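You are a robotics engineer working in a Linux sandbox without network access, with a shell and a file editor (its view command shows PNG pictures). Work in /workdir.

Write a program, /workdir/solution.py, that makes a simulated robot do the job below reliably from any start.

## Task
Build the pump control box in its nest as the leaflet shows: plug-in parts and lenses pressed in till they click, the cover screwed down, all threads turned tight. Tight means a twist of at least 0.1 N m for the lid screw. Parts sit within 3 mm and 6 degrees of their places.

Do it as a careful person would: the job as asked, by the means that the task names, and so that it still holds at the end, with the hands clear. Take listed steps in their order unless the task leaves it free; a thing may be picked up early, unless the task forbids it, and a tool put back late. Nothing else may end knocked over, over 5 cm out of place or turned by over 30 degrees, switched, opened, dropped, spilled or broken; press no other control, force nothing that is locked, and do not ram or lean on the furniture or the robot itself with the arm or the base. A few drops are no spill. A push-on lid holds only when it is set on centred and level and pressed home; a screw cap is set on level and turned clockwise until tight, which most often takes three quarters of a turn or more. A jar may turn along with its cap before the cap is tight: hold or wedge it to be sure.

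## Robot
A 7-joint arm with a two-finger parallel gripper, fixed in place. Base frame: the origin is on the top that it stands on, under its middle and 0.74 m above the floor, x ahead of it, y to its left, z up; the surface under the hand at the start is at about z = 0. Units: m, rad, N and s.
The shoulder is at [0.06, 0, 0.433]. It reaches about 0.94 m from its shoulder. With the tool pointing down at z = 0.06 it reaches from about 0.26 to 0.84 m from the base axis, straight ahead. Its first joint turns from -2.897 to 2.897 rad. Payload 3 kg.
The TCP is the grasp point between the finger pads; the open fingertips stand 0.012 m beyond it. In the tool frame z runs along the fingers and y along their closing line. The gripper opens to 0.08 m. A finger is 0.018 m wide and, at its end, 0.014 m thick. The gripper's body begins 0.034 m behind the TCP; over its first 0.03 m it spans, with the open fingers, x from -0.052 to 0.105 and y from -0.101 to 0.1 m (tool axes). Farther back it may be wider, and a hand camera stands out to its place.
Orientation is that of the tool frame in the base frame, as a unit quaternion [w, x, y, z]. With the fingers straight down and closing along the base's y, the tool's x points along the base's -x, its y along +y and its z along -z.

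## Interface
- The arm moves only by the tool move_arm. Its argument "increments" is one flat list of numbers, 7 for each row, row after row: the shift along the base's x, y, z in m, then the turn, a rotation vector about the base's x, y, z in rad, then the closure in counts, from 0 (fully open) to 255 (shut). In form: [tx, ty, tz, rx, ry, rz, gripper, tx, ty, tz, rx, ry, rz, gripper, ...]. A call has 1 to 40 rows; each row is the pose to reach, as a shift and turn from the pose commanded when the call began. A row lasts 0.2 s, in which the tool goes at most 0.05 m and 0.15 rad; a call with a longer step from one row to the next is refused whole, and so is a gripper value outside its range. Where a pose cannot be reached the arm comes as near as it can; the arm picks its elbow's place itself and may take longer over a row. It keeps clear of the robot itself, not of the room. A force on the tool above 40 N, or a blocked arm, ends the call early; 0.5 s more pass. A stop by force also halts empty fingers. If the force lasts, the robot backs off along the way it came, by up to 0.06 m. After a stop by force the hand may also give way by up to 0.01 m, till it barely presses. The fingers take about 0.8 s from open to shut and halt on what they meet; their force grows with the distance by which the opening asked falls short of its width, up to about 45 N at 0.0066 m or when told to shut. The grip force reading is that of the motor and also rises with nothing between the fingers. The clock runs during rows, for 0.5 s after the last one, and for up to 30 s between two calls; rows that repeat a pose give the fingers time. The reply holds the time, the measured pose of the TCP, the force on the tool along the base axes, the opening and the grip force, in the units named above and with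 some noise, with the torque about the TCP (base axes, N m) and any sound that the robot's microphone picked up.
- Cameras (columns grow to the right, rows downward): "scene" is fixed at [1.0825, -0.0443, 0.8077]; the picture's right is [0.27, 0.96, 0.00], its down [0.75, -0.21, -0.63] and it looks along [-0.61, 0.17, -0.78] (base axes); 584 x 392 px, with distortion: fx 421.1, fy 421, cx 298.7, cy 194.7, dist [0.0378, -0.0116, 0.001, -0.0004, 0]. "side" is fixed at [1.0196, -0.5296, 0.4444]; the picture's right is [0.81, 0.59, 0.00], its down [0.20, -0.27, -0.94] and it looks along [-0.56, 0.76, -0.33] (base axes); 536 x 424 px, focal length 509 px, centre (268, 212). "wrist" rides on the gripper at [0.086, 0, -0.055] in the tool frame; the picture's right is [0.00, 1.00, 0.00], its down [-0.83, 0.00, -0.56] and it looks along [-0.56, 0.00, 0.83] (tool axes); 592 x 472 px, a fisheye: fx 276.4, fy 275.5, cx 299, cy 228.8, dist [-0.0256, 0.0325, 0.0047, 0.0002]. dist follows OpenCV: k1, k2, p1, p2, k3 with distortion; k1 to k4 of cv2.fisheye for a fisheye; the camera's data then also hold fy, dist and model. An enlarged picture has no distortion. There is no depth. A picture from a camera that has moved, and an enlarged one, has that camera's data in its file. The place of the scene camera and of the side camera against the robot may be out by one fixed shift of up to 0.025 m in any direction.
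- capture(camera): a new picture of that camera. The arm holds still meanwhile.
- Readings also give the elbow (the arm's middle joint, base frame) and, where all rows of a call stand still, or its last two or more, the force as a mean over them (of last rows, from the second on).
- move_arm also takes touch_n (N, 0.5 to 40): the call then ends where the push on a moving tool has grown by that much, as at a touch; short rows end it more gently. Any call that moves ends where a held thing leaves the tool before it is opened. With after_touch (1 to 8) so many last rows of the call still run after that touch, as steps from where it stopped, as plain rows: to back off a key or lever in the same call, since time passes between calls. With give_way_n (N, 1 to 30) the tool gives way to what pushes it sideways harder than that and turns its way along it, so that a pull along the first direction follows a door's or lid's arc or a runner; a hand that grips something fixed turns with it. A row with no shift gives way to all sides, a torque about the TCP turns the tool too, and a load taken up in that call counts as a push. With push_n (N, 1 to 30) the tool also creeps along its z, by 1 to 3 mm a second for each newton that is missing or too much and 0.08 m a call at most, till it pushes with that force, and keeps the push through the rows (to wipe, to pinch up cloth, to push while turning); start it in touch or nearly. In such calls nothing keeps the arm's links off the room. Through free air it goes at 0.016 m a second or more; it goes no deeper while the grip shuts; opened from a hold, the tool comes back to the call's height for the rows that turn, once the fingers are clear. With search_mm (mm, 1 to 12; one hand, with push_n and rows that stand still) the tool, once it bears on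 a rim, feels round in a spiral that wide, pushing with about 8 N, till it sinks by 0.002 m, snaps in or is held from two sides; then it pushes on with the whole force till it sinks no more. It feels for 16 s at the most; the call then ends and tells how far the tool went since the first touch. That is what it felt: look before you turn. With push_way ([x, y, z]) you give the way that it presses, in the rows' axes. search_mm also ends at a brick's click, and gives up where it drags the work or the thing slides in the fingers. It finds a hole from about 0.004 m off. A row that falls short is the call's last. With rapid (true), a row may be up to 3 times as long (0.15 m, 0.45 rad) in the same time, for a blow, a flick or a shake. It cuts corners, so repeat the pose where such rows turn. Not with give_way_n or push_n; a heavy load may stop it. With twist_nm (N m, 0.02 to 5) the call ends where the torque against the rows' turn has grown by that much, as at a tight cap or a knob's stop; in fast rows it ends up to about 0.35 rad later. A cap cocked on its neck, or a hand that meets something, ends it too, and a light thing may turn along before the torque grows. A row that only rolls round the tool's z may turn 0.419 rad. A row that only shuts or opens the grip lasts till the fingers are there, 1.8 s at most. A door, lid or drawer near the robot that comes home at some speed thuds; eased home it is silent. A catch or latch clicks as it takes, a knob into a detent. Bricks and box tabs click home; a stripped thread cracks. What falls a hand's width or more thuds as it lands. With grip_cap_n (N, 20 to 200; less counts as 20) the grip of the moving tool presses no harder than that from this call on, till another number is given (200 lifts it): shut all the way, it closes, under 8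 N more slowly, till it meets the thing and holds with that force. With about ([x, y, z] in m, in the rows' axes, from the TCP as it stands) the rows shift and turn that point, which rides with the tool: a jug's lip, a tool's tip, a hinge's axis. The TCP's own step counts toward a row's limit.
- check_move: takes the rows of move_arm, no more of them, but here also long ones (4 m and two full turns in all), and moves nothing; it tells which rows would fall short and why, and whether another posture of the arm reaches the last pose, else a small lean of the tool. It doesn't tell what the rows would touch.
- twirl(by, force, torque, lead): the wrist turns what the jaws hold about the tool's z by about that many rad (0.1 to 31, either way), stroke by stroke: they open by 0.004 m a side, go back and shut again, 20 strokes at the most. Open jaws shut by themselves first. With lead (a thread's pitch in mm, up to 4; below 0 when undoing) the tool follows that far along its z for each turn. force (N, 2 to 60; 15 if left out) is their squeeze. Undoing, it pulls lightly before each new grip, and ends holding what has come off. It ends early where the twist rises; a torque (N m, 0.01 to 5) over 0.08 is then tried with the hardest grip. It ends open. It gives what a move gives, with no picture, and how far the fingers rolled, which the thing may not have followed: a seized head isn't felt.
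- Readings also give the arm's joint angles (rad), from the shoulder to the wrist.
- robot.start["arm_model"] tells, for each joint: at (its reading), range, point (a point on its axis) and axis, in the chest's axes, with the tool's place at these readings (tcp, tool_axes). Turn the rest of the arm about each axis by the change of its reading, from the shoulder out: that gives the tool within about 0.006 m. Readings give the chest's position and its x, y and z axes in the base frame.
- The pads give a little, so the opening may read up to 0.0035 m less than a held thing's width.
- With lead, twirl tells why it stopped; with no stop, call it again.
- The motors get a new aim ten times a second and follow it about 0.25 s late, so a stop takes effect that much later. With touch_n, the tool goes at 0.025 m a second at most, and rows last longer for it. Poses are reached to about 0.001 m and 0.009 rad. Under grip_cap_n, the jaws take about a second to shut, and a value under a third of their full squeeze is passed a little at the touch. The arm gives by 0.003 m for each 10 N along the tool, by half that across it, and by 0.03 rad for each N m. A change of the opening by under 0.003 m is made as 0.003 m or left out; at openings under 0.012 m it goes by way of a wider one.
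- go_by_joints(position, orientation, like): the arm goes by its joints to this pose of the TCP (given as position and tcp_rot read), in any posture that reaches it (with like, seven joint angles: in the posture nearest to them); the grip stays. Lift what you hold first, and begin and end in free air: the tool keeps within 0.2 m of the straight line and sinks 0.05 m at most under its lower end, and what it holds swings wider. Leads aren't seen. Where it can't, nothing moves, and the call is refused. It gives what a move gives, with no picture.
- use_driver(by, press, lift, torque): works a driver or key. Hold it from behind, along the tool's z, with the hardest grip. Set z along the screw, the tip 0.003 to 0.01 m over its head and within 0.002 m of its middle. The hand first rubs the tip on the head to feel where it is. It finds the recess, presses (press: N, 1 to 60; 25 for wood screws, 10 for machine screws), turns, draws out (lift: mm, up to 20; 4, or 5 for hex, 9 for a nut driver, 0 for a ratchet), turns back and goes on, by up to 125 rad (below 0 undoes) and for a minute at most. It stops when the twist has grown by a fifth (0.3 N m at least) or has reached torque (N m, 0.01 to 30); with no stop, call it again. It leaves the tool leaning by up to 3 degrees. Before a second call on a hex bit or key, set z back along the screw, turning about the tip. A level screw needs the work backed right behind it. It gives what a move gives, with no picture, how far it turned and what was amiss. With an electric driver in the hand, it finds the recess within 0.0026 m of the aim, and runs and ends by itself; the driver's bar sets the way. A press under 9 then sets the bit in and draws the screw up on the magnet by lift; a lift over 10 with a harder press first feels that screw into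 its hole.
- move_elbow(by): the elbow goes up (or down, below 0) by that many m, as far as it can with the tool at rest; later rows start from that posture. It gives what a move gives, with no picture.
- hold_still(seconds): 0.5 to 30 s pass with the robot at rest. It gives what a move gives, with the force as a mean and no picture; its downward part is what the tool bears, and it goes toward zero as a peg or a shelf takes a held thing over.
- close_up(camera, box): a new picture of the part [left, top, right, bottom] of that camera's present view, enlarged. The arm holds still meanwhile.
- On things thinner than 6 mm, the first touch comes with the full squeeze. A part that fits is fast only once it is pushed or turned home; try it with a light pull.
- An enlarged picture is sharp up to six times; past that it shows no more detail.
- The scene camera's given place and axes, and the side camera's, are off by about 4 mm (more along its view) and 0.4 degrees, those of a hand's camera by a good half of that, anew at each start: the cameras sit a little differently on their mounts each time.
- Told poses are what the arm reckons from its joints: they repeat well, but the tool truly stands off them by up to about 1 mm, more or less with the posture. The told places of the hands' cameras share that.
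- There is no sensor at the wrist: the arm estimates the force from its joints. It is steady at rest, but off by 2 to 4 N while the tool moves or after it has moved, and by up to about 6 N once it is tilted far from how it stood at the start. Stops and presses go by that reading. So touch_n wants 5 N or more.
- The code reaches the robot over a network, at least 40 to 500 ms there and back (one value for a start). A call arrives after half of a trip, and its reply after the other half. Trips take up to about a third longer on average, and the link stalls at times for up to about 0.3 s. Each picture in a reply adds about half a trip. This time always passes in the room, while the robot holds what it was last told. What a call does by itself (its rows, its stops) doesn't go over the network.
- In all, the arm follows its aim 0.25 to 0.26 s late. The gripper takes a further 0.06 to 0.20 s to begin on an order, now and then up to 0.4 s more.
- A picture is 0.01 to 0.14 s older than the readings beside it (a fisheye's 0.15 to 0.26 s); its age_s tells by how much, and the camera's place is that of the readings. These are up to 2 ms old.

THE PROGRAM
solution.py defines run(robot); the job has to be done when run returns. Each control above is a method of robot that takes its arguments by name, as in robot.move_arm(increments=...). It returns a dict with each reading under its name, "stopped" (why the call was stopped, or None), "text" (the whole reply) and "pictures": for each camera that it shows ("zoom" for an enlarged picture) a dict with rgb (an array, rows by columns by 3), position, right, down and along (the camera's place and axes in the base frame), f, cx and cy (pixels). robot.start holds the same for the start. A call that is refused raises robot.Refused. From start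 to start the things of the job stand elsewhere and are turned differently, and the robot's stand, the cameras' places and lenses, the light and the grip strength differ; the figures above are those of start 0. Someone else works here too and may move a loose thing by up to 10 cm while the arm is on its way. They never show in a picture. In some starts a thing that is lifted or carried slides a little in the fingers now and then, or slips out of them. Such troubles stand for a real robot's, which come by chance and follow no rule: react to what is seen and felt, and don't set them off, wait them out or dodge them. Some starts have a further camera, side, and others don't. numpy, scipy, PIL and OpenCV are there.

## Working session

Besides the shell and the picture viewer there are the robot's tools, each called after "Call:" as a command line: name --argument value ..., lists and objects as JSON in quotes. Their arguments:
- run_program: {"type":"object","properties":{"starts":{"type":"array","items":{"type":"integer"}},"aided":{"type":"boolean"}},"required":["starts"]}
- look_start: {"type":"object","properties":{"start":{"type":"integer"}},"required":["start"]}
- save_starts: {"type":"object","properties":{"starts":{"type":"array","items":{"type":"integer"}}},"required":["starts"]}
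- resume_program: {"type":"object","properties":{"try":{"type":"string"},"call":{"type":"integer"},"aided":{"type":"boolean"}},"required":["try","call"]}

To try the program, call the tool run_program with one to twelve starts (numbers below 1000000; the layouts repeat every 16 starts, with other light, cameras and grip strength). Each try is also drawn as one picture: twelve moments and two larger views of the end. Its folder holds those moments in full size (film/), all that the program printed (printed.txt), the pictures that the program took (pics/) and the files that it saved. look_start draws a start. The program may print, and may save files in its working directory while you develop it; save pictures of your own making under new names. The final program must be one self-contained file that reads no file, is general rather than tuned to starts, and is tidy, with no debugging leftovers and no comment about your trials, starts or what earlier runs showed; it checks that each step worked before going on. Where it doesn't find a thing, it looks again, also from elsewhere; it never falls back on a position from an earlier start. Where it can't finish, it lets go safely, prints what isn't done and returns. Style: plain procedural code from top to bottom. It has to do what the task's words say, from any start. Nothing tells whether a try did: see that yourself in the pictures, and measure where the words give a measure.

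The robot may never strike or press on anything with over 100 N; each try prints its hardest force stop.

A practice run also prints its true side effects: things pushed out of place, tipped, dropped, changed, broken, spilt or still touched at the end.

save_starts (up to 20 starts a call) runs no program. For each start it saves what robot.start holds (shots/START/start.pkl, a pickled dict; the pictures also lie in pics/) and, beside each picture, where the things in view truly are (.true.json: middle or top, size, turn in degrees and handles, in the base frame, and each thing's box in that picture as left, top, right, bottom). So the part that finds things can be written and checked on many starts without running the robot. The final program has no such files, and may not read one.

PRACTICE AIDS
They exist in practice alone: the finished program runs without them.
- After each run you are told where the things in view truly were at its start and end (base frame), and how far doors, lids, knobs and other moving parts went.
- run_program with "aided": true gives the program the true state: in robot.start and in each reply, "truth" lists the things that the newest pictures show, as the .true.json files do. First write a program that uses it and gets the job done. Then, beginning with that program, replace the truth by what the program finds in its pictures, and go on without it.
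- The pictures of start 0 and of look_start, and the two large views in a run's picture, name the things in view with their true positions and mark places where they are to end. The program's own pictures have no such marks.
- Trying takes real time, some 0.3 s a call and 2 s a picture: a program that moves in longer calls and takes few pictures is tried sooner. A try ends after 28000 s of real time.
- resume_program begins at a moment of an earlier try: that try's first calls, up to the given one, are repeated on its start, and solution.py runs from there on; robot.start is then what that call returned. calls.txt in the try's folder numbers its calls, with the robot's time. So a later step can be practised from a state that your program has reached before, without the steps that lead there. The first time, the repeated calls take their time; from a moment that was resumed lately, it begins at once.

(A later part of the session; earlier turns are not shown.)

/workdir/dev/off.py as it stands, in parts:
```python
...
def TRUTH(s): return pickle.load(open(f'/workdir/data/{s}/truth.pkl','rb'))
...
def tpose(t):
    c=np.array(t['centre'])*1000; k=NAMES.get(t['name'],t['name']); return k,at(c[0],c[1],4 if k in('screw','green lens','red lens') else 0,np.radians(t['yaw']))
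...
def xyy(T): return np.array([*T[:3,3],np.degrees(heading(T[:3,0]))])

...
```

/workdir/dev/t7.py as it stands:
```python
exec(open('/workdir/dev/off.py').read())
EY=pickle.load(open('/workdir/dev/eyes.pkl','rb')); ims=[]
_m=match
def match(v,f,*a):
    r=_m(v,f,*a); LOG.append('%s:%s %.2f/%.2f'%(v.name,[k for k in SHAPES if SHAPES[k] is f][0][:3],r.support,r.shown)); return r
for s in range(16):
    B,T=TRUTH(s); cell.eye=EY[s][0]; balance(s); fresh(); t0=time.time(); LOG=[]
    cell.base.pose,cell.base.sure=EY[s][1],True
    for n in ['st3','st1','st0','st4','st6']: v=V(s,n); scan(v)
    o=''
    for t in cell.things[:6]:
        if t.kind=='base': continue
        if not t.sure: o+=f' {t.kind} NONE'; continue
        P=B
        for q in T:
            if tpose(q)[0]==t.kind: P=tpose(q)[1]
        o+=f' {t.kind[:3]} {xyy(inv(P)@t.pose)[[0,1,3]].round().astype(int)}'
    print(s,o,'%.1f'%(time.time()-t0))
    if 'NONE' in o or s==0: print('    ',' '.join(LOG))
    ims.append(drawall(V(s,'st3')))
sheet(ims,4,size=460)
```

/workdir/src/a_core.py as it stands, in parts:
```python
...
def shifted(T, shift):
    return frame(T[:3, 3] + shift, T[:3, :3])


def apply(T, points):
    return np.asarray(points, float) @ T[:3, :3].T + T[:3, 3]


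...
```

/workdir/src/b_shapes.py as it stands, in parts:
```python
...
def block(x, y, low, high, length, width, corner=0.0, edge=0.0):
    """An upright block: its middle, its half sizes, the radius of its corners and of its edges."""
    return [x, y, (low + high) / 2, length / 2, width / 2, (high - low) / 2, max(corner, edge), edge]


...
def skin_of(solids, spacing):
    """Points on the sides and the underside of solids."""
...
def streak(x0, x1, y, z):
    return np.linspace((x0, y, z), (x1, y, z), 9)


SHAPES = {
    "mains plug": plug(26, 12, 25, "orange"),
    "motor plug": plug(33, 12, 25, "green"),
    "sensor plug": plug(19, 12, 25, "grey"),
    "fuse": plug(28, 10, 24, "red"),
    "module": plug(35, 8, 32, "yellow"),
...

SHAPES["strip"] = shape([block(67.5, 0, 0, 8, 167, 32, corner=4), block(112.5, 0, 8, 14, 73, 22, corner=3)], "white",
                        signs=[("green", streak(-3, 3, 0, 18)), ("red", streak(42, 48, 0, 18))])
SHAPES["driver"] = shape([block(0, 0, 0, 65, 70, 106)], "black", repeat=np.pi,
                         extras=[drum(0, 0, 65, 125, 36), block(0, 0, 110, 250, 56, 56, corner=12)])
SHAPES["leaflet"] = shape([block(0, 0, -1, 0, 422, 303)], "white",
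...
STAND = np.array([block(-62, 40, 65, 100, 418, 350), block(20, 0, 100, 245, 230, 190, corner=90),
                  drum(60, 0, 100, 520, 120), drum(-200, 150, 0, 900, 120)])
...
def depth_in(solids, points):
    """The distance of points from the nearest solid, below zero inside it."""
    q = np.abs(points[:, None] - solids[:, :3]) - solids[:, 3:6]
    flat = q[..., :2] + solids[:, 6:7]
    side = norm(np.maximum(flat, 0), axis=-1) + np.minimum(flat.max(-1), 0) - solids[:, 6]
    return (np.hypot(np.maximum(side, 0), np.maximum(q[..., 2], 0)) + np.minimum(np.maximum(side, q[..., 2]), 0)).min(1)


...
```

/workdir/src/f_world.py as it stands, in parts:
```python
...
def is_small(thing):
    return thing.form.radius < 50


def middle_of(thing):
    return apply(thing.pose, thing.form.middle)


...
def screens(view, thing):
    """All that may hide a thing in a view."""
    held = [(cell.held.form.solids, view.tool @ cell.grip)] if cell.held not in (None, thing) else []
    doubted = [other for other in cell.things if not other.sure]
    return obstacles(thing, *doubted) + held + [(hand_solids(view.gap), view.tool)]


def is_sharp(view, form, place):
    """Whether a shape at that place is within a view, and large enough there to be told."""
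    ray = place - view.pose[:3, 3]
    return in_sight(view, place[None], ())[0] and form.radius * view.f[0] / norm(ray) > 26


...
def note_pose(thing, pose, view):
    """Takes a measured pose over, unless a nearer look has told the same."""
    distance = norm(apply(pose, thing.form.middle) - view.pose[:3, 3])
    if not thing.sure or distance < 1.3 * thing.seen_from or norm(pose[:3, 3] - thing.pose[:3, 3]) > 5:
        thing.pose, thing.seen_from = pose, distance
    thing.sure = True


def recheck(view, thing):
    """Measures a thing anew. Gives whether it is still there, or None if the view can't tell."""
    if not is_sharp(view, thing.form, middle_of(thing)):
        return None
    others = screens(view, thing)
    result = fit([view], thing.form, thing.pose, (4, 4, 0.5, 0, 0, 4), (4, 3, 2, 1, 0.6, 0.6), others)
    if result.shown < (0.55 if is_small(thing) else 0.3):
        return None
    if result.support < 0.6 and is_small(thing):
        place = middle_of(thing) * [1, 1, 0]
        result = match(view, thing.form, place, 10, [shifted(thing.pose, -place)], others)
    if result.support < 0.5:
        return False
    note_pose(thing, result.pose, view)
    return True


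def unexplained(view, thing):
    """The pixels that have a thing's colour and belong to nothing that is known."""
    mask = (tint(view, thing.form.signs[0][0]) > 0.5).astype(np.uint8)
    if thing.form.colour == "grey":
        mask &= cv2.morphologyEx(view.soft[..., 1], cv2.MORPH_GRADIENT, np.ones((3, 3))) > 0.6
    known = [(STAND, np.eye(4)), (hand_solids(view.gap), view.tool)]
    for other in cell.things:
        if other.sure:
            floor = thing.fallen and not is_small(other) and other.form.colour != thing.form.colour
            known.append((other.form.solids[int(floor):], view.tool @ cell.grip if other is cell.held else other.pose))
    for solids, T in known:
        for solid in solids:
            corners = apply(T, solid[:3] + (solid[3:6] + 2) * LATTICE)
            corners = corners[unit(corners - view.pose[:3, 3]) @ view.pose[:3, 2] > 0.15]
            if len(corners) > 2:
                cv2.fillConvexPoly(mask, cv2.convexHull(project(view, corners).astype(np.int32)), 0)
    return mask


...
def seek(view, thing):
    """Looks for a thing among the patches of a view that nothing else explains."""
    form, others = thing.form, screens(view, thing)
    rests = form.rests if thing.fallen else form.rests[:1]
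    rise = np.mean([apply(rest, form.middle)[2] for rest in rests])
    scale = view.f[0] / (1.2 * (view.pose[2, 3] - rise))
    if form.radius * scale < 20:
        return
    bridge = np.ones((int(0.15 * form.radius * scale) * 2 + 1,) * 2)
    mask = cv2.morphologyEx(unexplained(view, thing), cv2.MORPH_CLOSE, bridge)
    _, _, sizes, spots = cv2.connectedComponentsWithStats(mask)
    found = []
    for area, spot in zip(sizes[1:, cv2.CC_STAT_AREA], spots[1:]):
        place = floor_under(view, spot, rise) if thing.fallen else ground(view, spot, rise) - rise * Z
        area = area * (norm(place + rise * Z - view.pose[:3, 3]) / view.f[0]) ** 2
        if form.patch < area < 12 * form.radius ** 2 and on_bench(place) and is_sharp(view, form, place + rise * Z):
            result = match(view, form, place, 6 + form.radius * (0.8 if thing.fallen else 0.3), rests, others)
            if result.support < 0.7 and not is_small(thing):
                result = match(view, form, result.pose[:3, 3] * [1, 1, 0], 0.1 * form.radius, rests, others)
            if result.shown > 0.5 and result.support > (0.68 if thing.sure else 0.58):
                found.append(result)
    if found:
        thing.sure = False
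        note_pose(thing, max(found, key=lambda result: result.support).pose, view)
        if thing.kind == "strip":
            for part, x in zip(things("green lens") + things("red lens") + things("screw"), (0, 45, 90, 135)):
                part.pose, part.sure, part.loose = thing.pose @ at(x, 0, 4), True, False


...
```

View /workdir/pics/m.png

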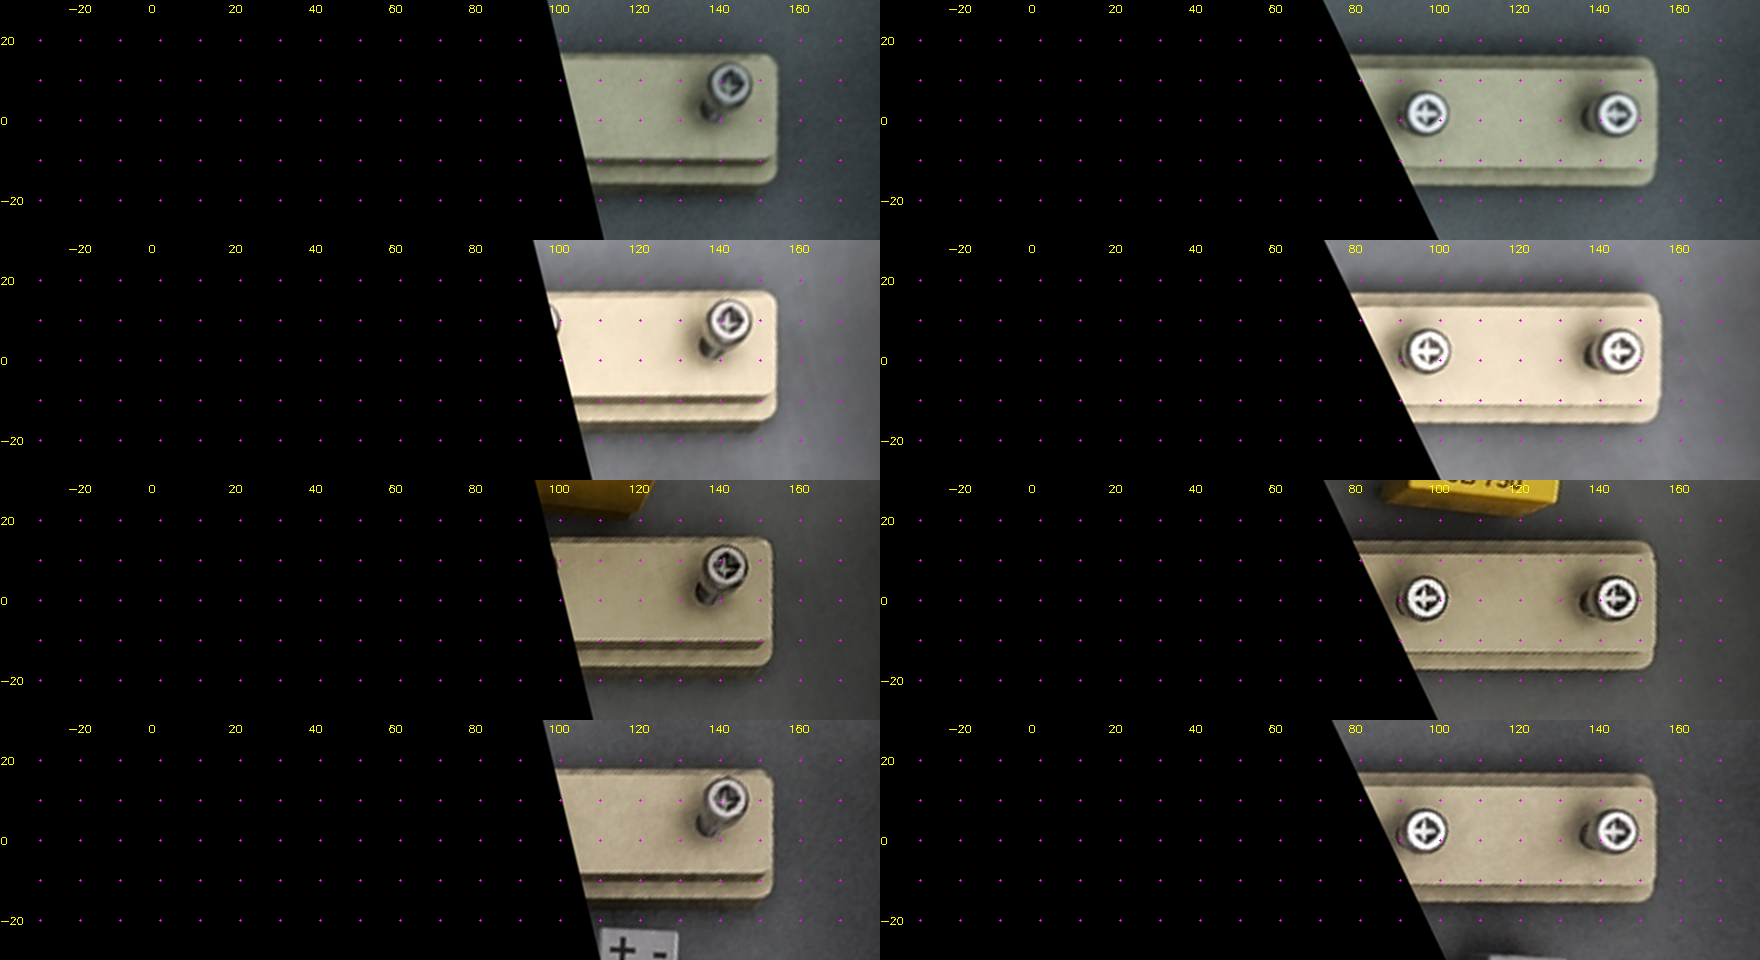

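```bash
cd /workdir; python3 - <<'E'
p='/workdir/src/b_shapes.py'; s=open(p).read()
s=s.replace("block(112.5, 0, 8, 14, 73, 22, corner=3)","block(112.5, 0, 8, 14, 74, 24, corner=3)")
open(p,'w').write(s)
p='/workdir/src/f_world.py'; s=open(p).read()
a=s.index('def recheck'); b=s.index('def unexplained')
s=s[:a]+'''def recheck(view, thing):
    """Measures a thing anew. Gives whether it is still there, or None if the view can't tell."""
    if not is_sharp(view, thing.form, middle_of(thing)):
        return None
    others = screens(view, thing)
    result = fit([view], thing.form, thing.pose, (4, 4, 0, 0, 0, 4), (4, 3, 2, 1, 0.6, 0.6), others)
    if result.shown < 0.5:
        return None
    if result.support < 0.6 and is_small(thing):
        place = middle_of(thing) * [1, 1, 0]
        result = match(view, thing.form, place, 10, [shifted(thing.pose, -place)], others)
    if result.support < 0.5:
        return None if result.shown < 0.7 else False
    note_pose(thing, result.pose, view)
    return True


'''+s[b:]
s=s.replace('''            result = match(view, form, place, 6 + form.radius * (0.8 if thing.fallen else 0.3), rests, others)
            if result.support < 0.7 and not is_small(thing):
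                result = match(view, form, result.pose[:3, 3] * [1, 1, 0], 0.1 * form.radius, rests, others)
''','''            result = match(view, form, place, 6 + form.radius * (0.8 if thing.fallen else 0.5), rests, others)
''')
open(p,'w').write(s)
E
sed -i "s/    if 'NONE' in o or s==0: print.*/    if 'NONE' in o: print('    ',' '.join(l for l in LOG if l.split(':')[1][:3]+'' in [w[:3] for w in re.findall(r'(\\\\w+) NONE',o)] and float(l.split()[1][:4])>0.3))/" dev/t7.py; python3 dev/t7.py
```

```text
0  cov [1 2 0] lea [-26 240  -2] boa [1 1 0] dri [-655   60   92] str [179  34   0] 2.3
1  cov [ 0 -3  0] lea [ 42 232  -4] boa [-1 -2  0] dri [410  19 179] str [177  34   0] 2.5
2  cov [-2  1  0] lea [  8 221 -11] boa [1 0 0] dri [ 416   21 -180] str [177  35   0] 4.2
3  cov [ 1 -1  0] lea [-100  213    8] boa [3 0 0] dri [ 410   20 -180] str [178  35   0] 2.7
4  cov [1 0 0] lea [ -4 243 -14] boa [0 0 0] dri [-705   58    0] str [178  33   0] 2.2
5  cov [-1  1  0] lea [ 46 289  17] boa [2 0 0] dri [-724   81   83] str [177  37   0] 3.1
6  cov [0 2 0] lea [106 213   1] boa [ 1  2 -1] dri [ 409   18 -180] str [180  33   0] 4.2
7  cov [-1  0  0] lea [ 28 220   1] boa [-2 -2  0] dri [-703   58  179] str [177  32   0] 3.3
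8  cov [1 1 0] lea [122 273  -5] boa [-1  0 -1] dri [ 415   17 -180] str [175  34  -1] 3.5
9  cov [ 1 -1  0] lea [-48 232   9] boa [1 1 0] dri [413  20 180] str [178  35   0] 2.6
10  cov [0 0 0] lea [ 22 302  19] boa [ 3 -2  0] dri [-691   48   87] str [178  35   0] 2.4
11  cov [-2  1  0] lea [ 72 296   4] boa [-1  0  0] dri [411  21 180] str [176  36   0] 3.5
12  cov [1 2 0] lea [  0 237  -6] boa [1 2 0] dri [ 416   23 -180] str [178  36   0] 2.8
13  cov [-1  0  0] lea [-80 240  12] boa [0 0 0] dri [-705   58  180] str [177  33   0] 2.3
14  cov [2 0 0] lea [-98 230  -9] boa [2 1 1] dri [ 415   18 -179] str [176  34   0] 3.1
15  cov [-2  2  0] lea [-19 208  -3] boa [-1  3 -1] dri [412  17 178] str [178  37  -1] 3.3
```

```bash
cd /workdir; python3 - <<'E'
p='/workdir/src/b_shapes.py'; s=open(p).read()
s=s.replace('''block(0, 0, 110, 250, 56, 56, corner=12)])''','''block(0, 0, 110, 250, 56, 56, corner=12)],
                         signs=[("black", streak(-30, 30, 0, 30)), ("orange", np.linspace(140 * Z, 240 * Z, 9))])''')
open(p,'w').write(s)
E
python3 dev/t7.py | cut -c1-150; cat > dev/t9.py <<'E'
exec(open('/workdir/dev/off.py').read())
for s in range(16):
    B,T=TRUTH(s)
    P=[tpose(q)[1] for q in T if tpose(q)[0]=='cover'][0]; f=SHAPES['cover']
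    h=apply(P,skin_of(f.solids[1:],5)); h[:,2]=80; b=apply(P,skin_of(f.solids[:1],5)); b[:,2]=80
    print(s,xyy(P),'handle gap %.0f body gap %.0f'%(depth_in(STAND[:1],h).min(),depth_in(STAND[:1],b).min()),'min y handle %.0f body %.0f'%(h[:,1].min(),b[:,1].min()), 'nest',xyy(inv(B)@P))
E
python3 dev/t9.py
```

```text
0  cov [1 2 0] lea [-26 240  -2] boa [1 1 0] dri [ 416   19 -179] str [179  34   0] 2.7
1  cov [ 0 -3  0] lea [ 42 232  -4] boa [-1 -2  0] dri [410  19 179] str [177  34   0] 2.4
2  cov [-2  1  0] lea [  8 221 -11] boa [1 0 0] dri [ 416   21 -180] str [177  35   0] 4.2
3  cov [ 1 -1  0] lea [-100  213    8] boa [3 0 0] dri [ 410   20 -180] str [178  35   0] 3.0
4  cov [1 0 0] lea [ -4 243 -14] boa [0 0 0] dri [ 408   18 -180] str [178  33   0] 2.8
5  cov [-1  1  0] lea [ 46 289  17] boa [2 0 0] dri [ 413   22 -180] str [177  37   0] 3.3
6  cov [0 1 0] lea [106 213   1] board NONE dri [-201   17    7] str [180  33   0] 3.5
     st3:boa 0.76/0.47 st1:boa 0.77/0.24
7  cov [-1  0  0] lea [ 28 220   1] boa [-2 -2  0] dri [ 413   18 -179] str [177  32   0] 3.5
8  cov [1 1 0] lea [122 273  -5] boa [-1  0 -1] dri [ 415   17 -180] str [175  34  -1] 3.7
9  cov [ 1 -1  0] lea [-48 232   9] boa [1 1 0] dri [413  20 180] str [178  35   0] 3.0
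10  cov [0 0 0] lea [ 22 302  19] boa [ 3 -2  0] dri [ 418   20 -179] str [178  35   0] 3.0
11  cov [-2  1  0] lea [ 72 296   4] boa [-1  0  0] dri [411  21 180] str [176  36   0] 3.7
12  cov [1 2 0] lea [  0 237  -6] boa [1 2 0] dri [ 416   23 -180] str [178  36   0] 2.9
13  cov [-1  0  0] lea [-80 240  12] boa [0 0 0] dri [ 412   20 -180] str [177  33   0] 3.0
14  cov [2 0 0] lea [-98 230  -9] boa [2 1 1] dri [ 415   18 -179] str [176  34   0] 3.3
15  cov [-2  2  0] lea [-19 208  -3] board NONE dri [-224   38 -172] str [178  37  -1] 3.4
     st3:boa 0.79/0.50 st1:boa 0.83/0.25
0 [-39. 327.   0.  10.] handle gap 87 body gap 21 min y handle 302 body 236 nest [-489.   62.    0.   10.]
1 [245. 284.   0. -37.] handle gap 96 body gap 38 min y handle 245 body 166 nest [-477.66  109.25    0.      8.  ]
2 [  8. 404.   0.  12.] handle gap 163 body gap 95 min y handle 378 body 310 nest [-442.  139.    0.   12.]
3 [-23. 390.   0.  24.] handle gap 143 body gap 67 min y handle 358 body 282 nest [-473.  125.    0.   24.]
4 [-33. 328.   0. -39.] handle gap 74 body gap -7 min y handle 289 body 208 nest [-483.   63.    0.  -39.]
5 [-11. 399.   0.  -5.] handle gap 162 body gap 100 min y handle 377 body 315 nest [-461.  134.    0.   -5.]
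6 [-31. 375.   0.  18.] handle gap 131 body gap 58 min y handle 346 body 273 nest [-481.  110.    0.   18.]
7 [-10. 375.   0. -21.] handle gap 129 body gap 55 min y handle 344 body 270 nest [-460.  110.    0.  -21.]
8 [261. 265.   0. -41.] handle gap 95 body gap 37 min y handle 225 body 144 nest [-451.69  117.08    0.      3.09]
9 [-12. 269.   0.   7.] handle gap 31 body gap -15 min y handle 246 body 182 nest [-462.    4.    0.    7.]
10 [-38. 345.   0.  11.] handle gap 105 body gap 37 min y handle 320 body 252 nest [-488.   80.    0.   11.]
11 [ -8. 364.   0.  18.] handle gap 120 body gap 47 min y handle 335 body 262 nest [-458.   99.    0.   18.]
12 [ -9. 318.   0.  12.] handle gap 77 body gap 9 min y handle 292 body 224 nest [-459.   53.    0.   12.]
13 [-39. 303.   0.  26.] handle gap 55 body gap -15 min y handle 270 body 193 nest [-489.   38.    0.   26.]
14 [137. 330.   0. -60.] handle gap 72 body gap -8 min y handle 287 body 207 nest [-486.14   65.41    0.    -15.  ]
15 [230. 266.   0. -50.] handle gap 78 body gap 20 min y handle 224 body 143 nest [-474.65   96.23    0.     -5.91]
```

```bash
cd /workdir; grep -n -A3 'SHAPES\["driver"\]' src/b_shapes.py; python3 - <<'E'
p='/workdir/src/b_shapes.py'; s=open(p).read()
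s=s.replace('''signs=[("black", streak(-30, 30, 0, 30)), ("orange", np.linspace(140 * Z, 240 * Z, 9))])''','''signs=[("black", streak(-30, 30, 0, 30)),
                                *(("orange", np.r_[streak(-15, 15, -10, z), streak(-15, 15, 10, z)]) for z in (150, 220))])''')
open(p,'w').write(s)
E
python3 dev/t7.py | cut -c1-130; cat dev/e13.py dev/e12.py | head -40
```

```text
132:SHAPES["driver"] = shape([block(0, 0, 0, 65, 70, 106)], "black", repeat=np.pi,
133-                         extras=[drum(0, 0, 65, 125, 36), block(0, 0, 110, 250, 56, 56, corner=12)],
134-                         signs=[("black", streak(-30, 30, 0, 30)), ("orange", np.linspace(140 * Z, 240 * Z, 9))])
135-SHAPES["leaflet"] = shape([block(0, 0, -1, 0, 422, 303)], "white",
0  cov [1 2 0] lea [-26 240  -2] boa [1 1 0] dri [ 416   19 -179] str [179  34   0] 3.1
1  cov [ 0 -3  0] lea [ 42 232  -4] boa [-1 -2  0] dri [410  19 179] str [177  34   0] 2.7
2  cov [-2  1  0] lea [  8 221 -11] boa [1 0 0] dri [416  21 180] str [177  35   0] 4.9
3  cov [ 1 -1  0] lea [-100  213    8] boa [3 0 0] dri [ 410   20 -180] str [178  35   0] 3.6
4  cov [1 0 0] lea [ -4 243 -14] boa [0 0 0] dri [ 408   18 -180] str [178  33   0] 3.2
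5  cov [-1  1  0] lea [ 46 289  17] boa [2 0 0] dri [ 413   22 -180] str [177  37   0] 3.5
6  cov [0 1 0] lea [106 213   1] board NONE dri [-201   17    8] str [180  33   0] 3.4
     st3:boa 0.76/0.47 st1:boa 0.78/0.25
7  cov [-1  0  0] lea [ 28 220   1] boa [-2 -2  0] dri [ 413   18 -179] str [177  32   0] 3.5
8  cov [1 1 0] lea [122 273  -5] boa [-1  0 -1] dri [ 415   17 -180] str [175  34  -1] 3.7
9  cov [ 1 -1  0] lea [-48 232   9] boa [1 1 0] dri [413  20 180] str [178  35   0] 2.8
10  cov [0 0 0] lea [ 22 302  19] boa [ 3 -2  0] dri [ 418   20 -179] str [178  35   0] 2.9
11  cov [-2  1  0] lea [ 72 296   4] boa [-1  0  0] dri [411  21 180] str [176  36   0] 3.7
12  cov [1 2 0] lea [  0 237  -6] boa [1 2 0] dri [ 416   23 -180] str [178  36   0] 2.9
13  cov [-1  0  0] lea [-80 240  12] boa [0 0 0] dri [ 412   20 -180] str [177  33   0] 3.2
14  cov [2 0 0] lea [-98 230  -9] boa [2 1 1] dri [ 415   18 -179] str [176  34   0] 3.5
15  cov [-2  2  0] lea [-19 208  -3] board NONE dri [-224   38 -172] str [178  37  -1] 3.4
     st3:boa 0.79/0.50 st1:boa 0.83/0.25
def run(robot):
    init(robot); S['g']=100
    B=mm(450.2,273.1,22)
    off=pick(739.5,172.8,11,24+5,10,name='f1')
    T=B+mm(-46,-4,0)+off
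    mv(T+mm(0,0,70),down(0)); mv(T+mm(0,0,25)); mv(T+mm(0,0,12),tag='above',step=0.003); settle(T+mm(0,0,12))
    zoom('ab',S['p']-mm(0,0,20),0.035)
    mv(hold=15,push_n=7,tag='push7'); zoom('in',S['p']-mm(0,0,20),0.035)
    mv(g=G(0.0135),tag='open'); zoom('op',S['p']-mm(0,0,20),0.035); mv(S['p']+mm(0,0,12),step=0.002); mv(S['p']+mm(0,0,40))
    F=B+mm(-46,-4,24); zoom('up',F,0.035)
    mv(F+mm(0,0,60),down(np.pi/2),g=255);  zoom('up2',F,0.035); mv(F+mm(0,0,23)); 
    mv(hold=15,push_n=8,tag='press8'); mv(hold=12,push_n=28,tag='press28'); mv(S['p']+mm(0,0,60)); zoom('done',F,0.035)
def run(robot):
    init(robot); S['g']=100
    BX=mm(450.3,265.1,0)
    for k,(x,hx) in enumerate([(624.5,-26),(669.5,26)]):
        off=pick(x,299.8,0,23.5,17,zup=130,name=f'lens{k}')
        zoom(f'lh{k}',S['p']-mm(0,0,8),0.02)
        T=BX+mm(hx,-48,70)+off
        mv(T+mm(0,0,20)); mv(T+mm(0,0,3),tag='above'); settle(T+mm(0,0,3)); zoom(f'lab{k}',S['p']-mm(0,0,15),0.025)
        mv(hold=15,push_n=6,tag='push'); zoom(f'lin{k}',S['p']-mm(0,0,15),0.025)
        if k==0: mv(hold=10,push_n=28,tag='push28')
        mv(g=G(0.024),tag='open'); mv(S['p']+mm(0,0,40)); mv(hold=1,g=255)
        mv(BX+mm(hx,-48,112)); mv(hold=15,push_n=8,tag='press8'); mv(hold=10,push_n=28,tag='press28'); mv(S['p']+mm(0,0,60))
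        zoom(f'ldone{k}',BX+mm(hx,-48,80),0.02)
```

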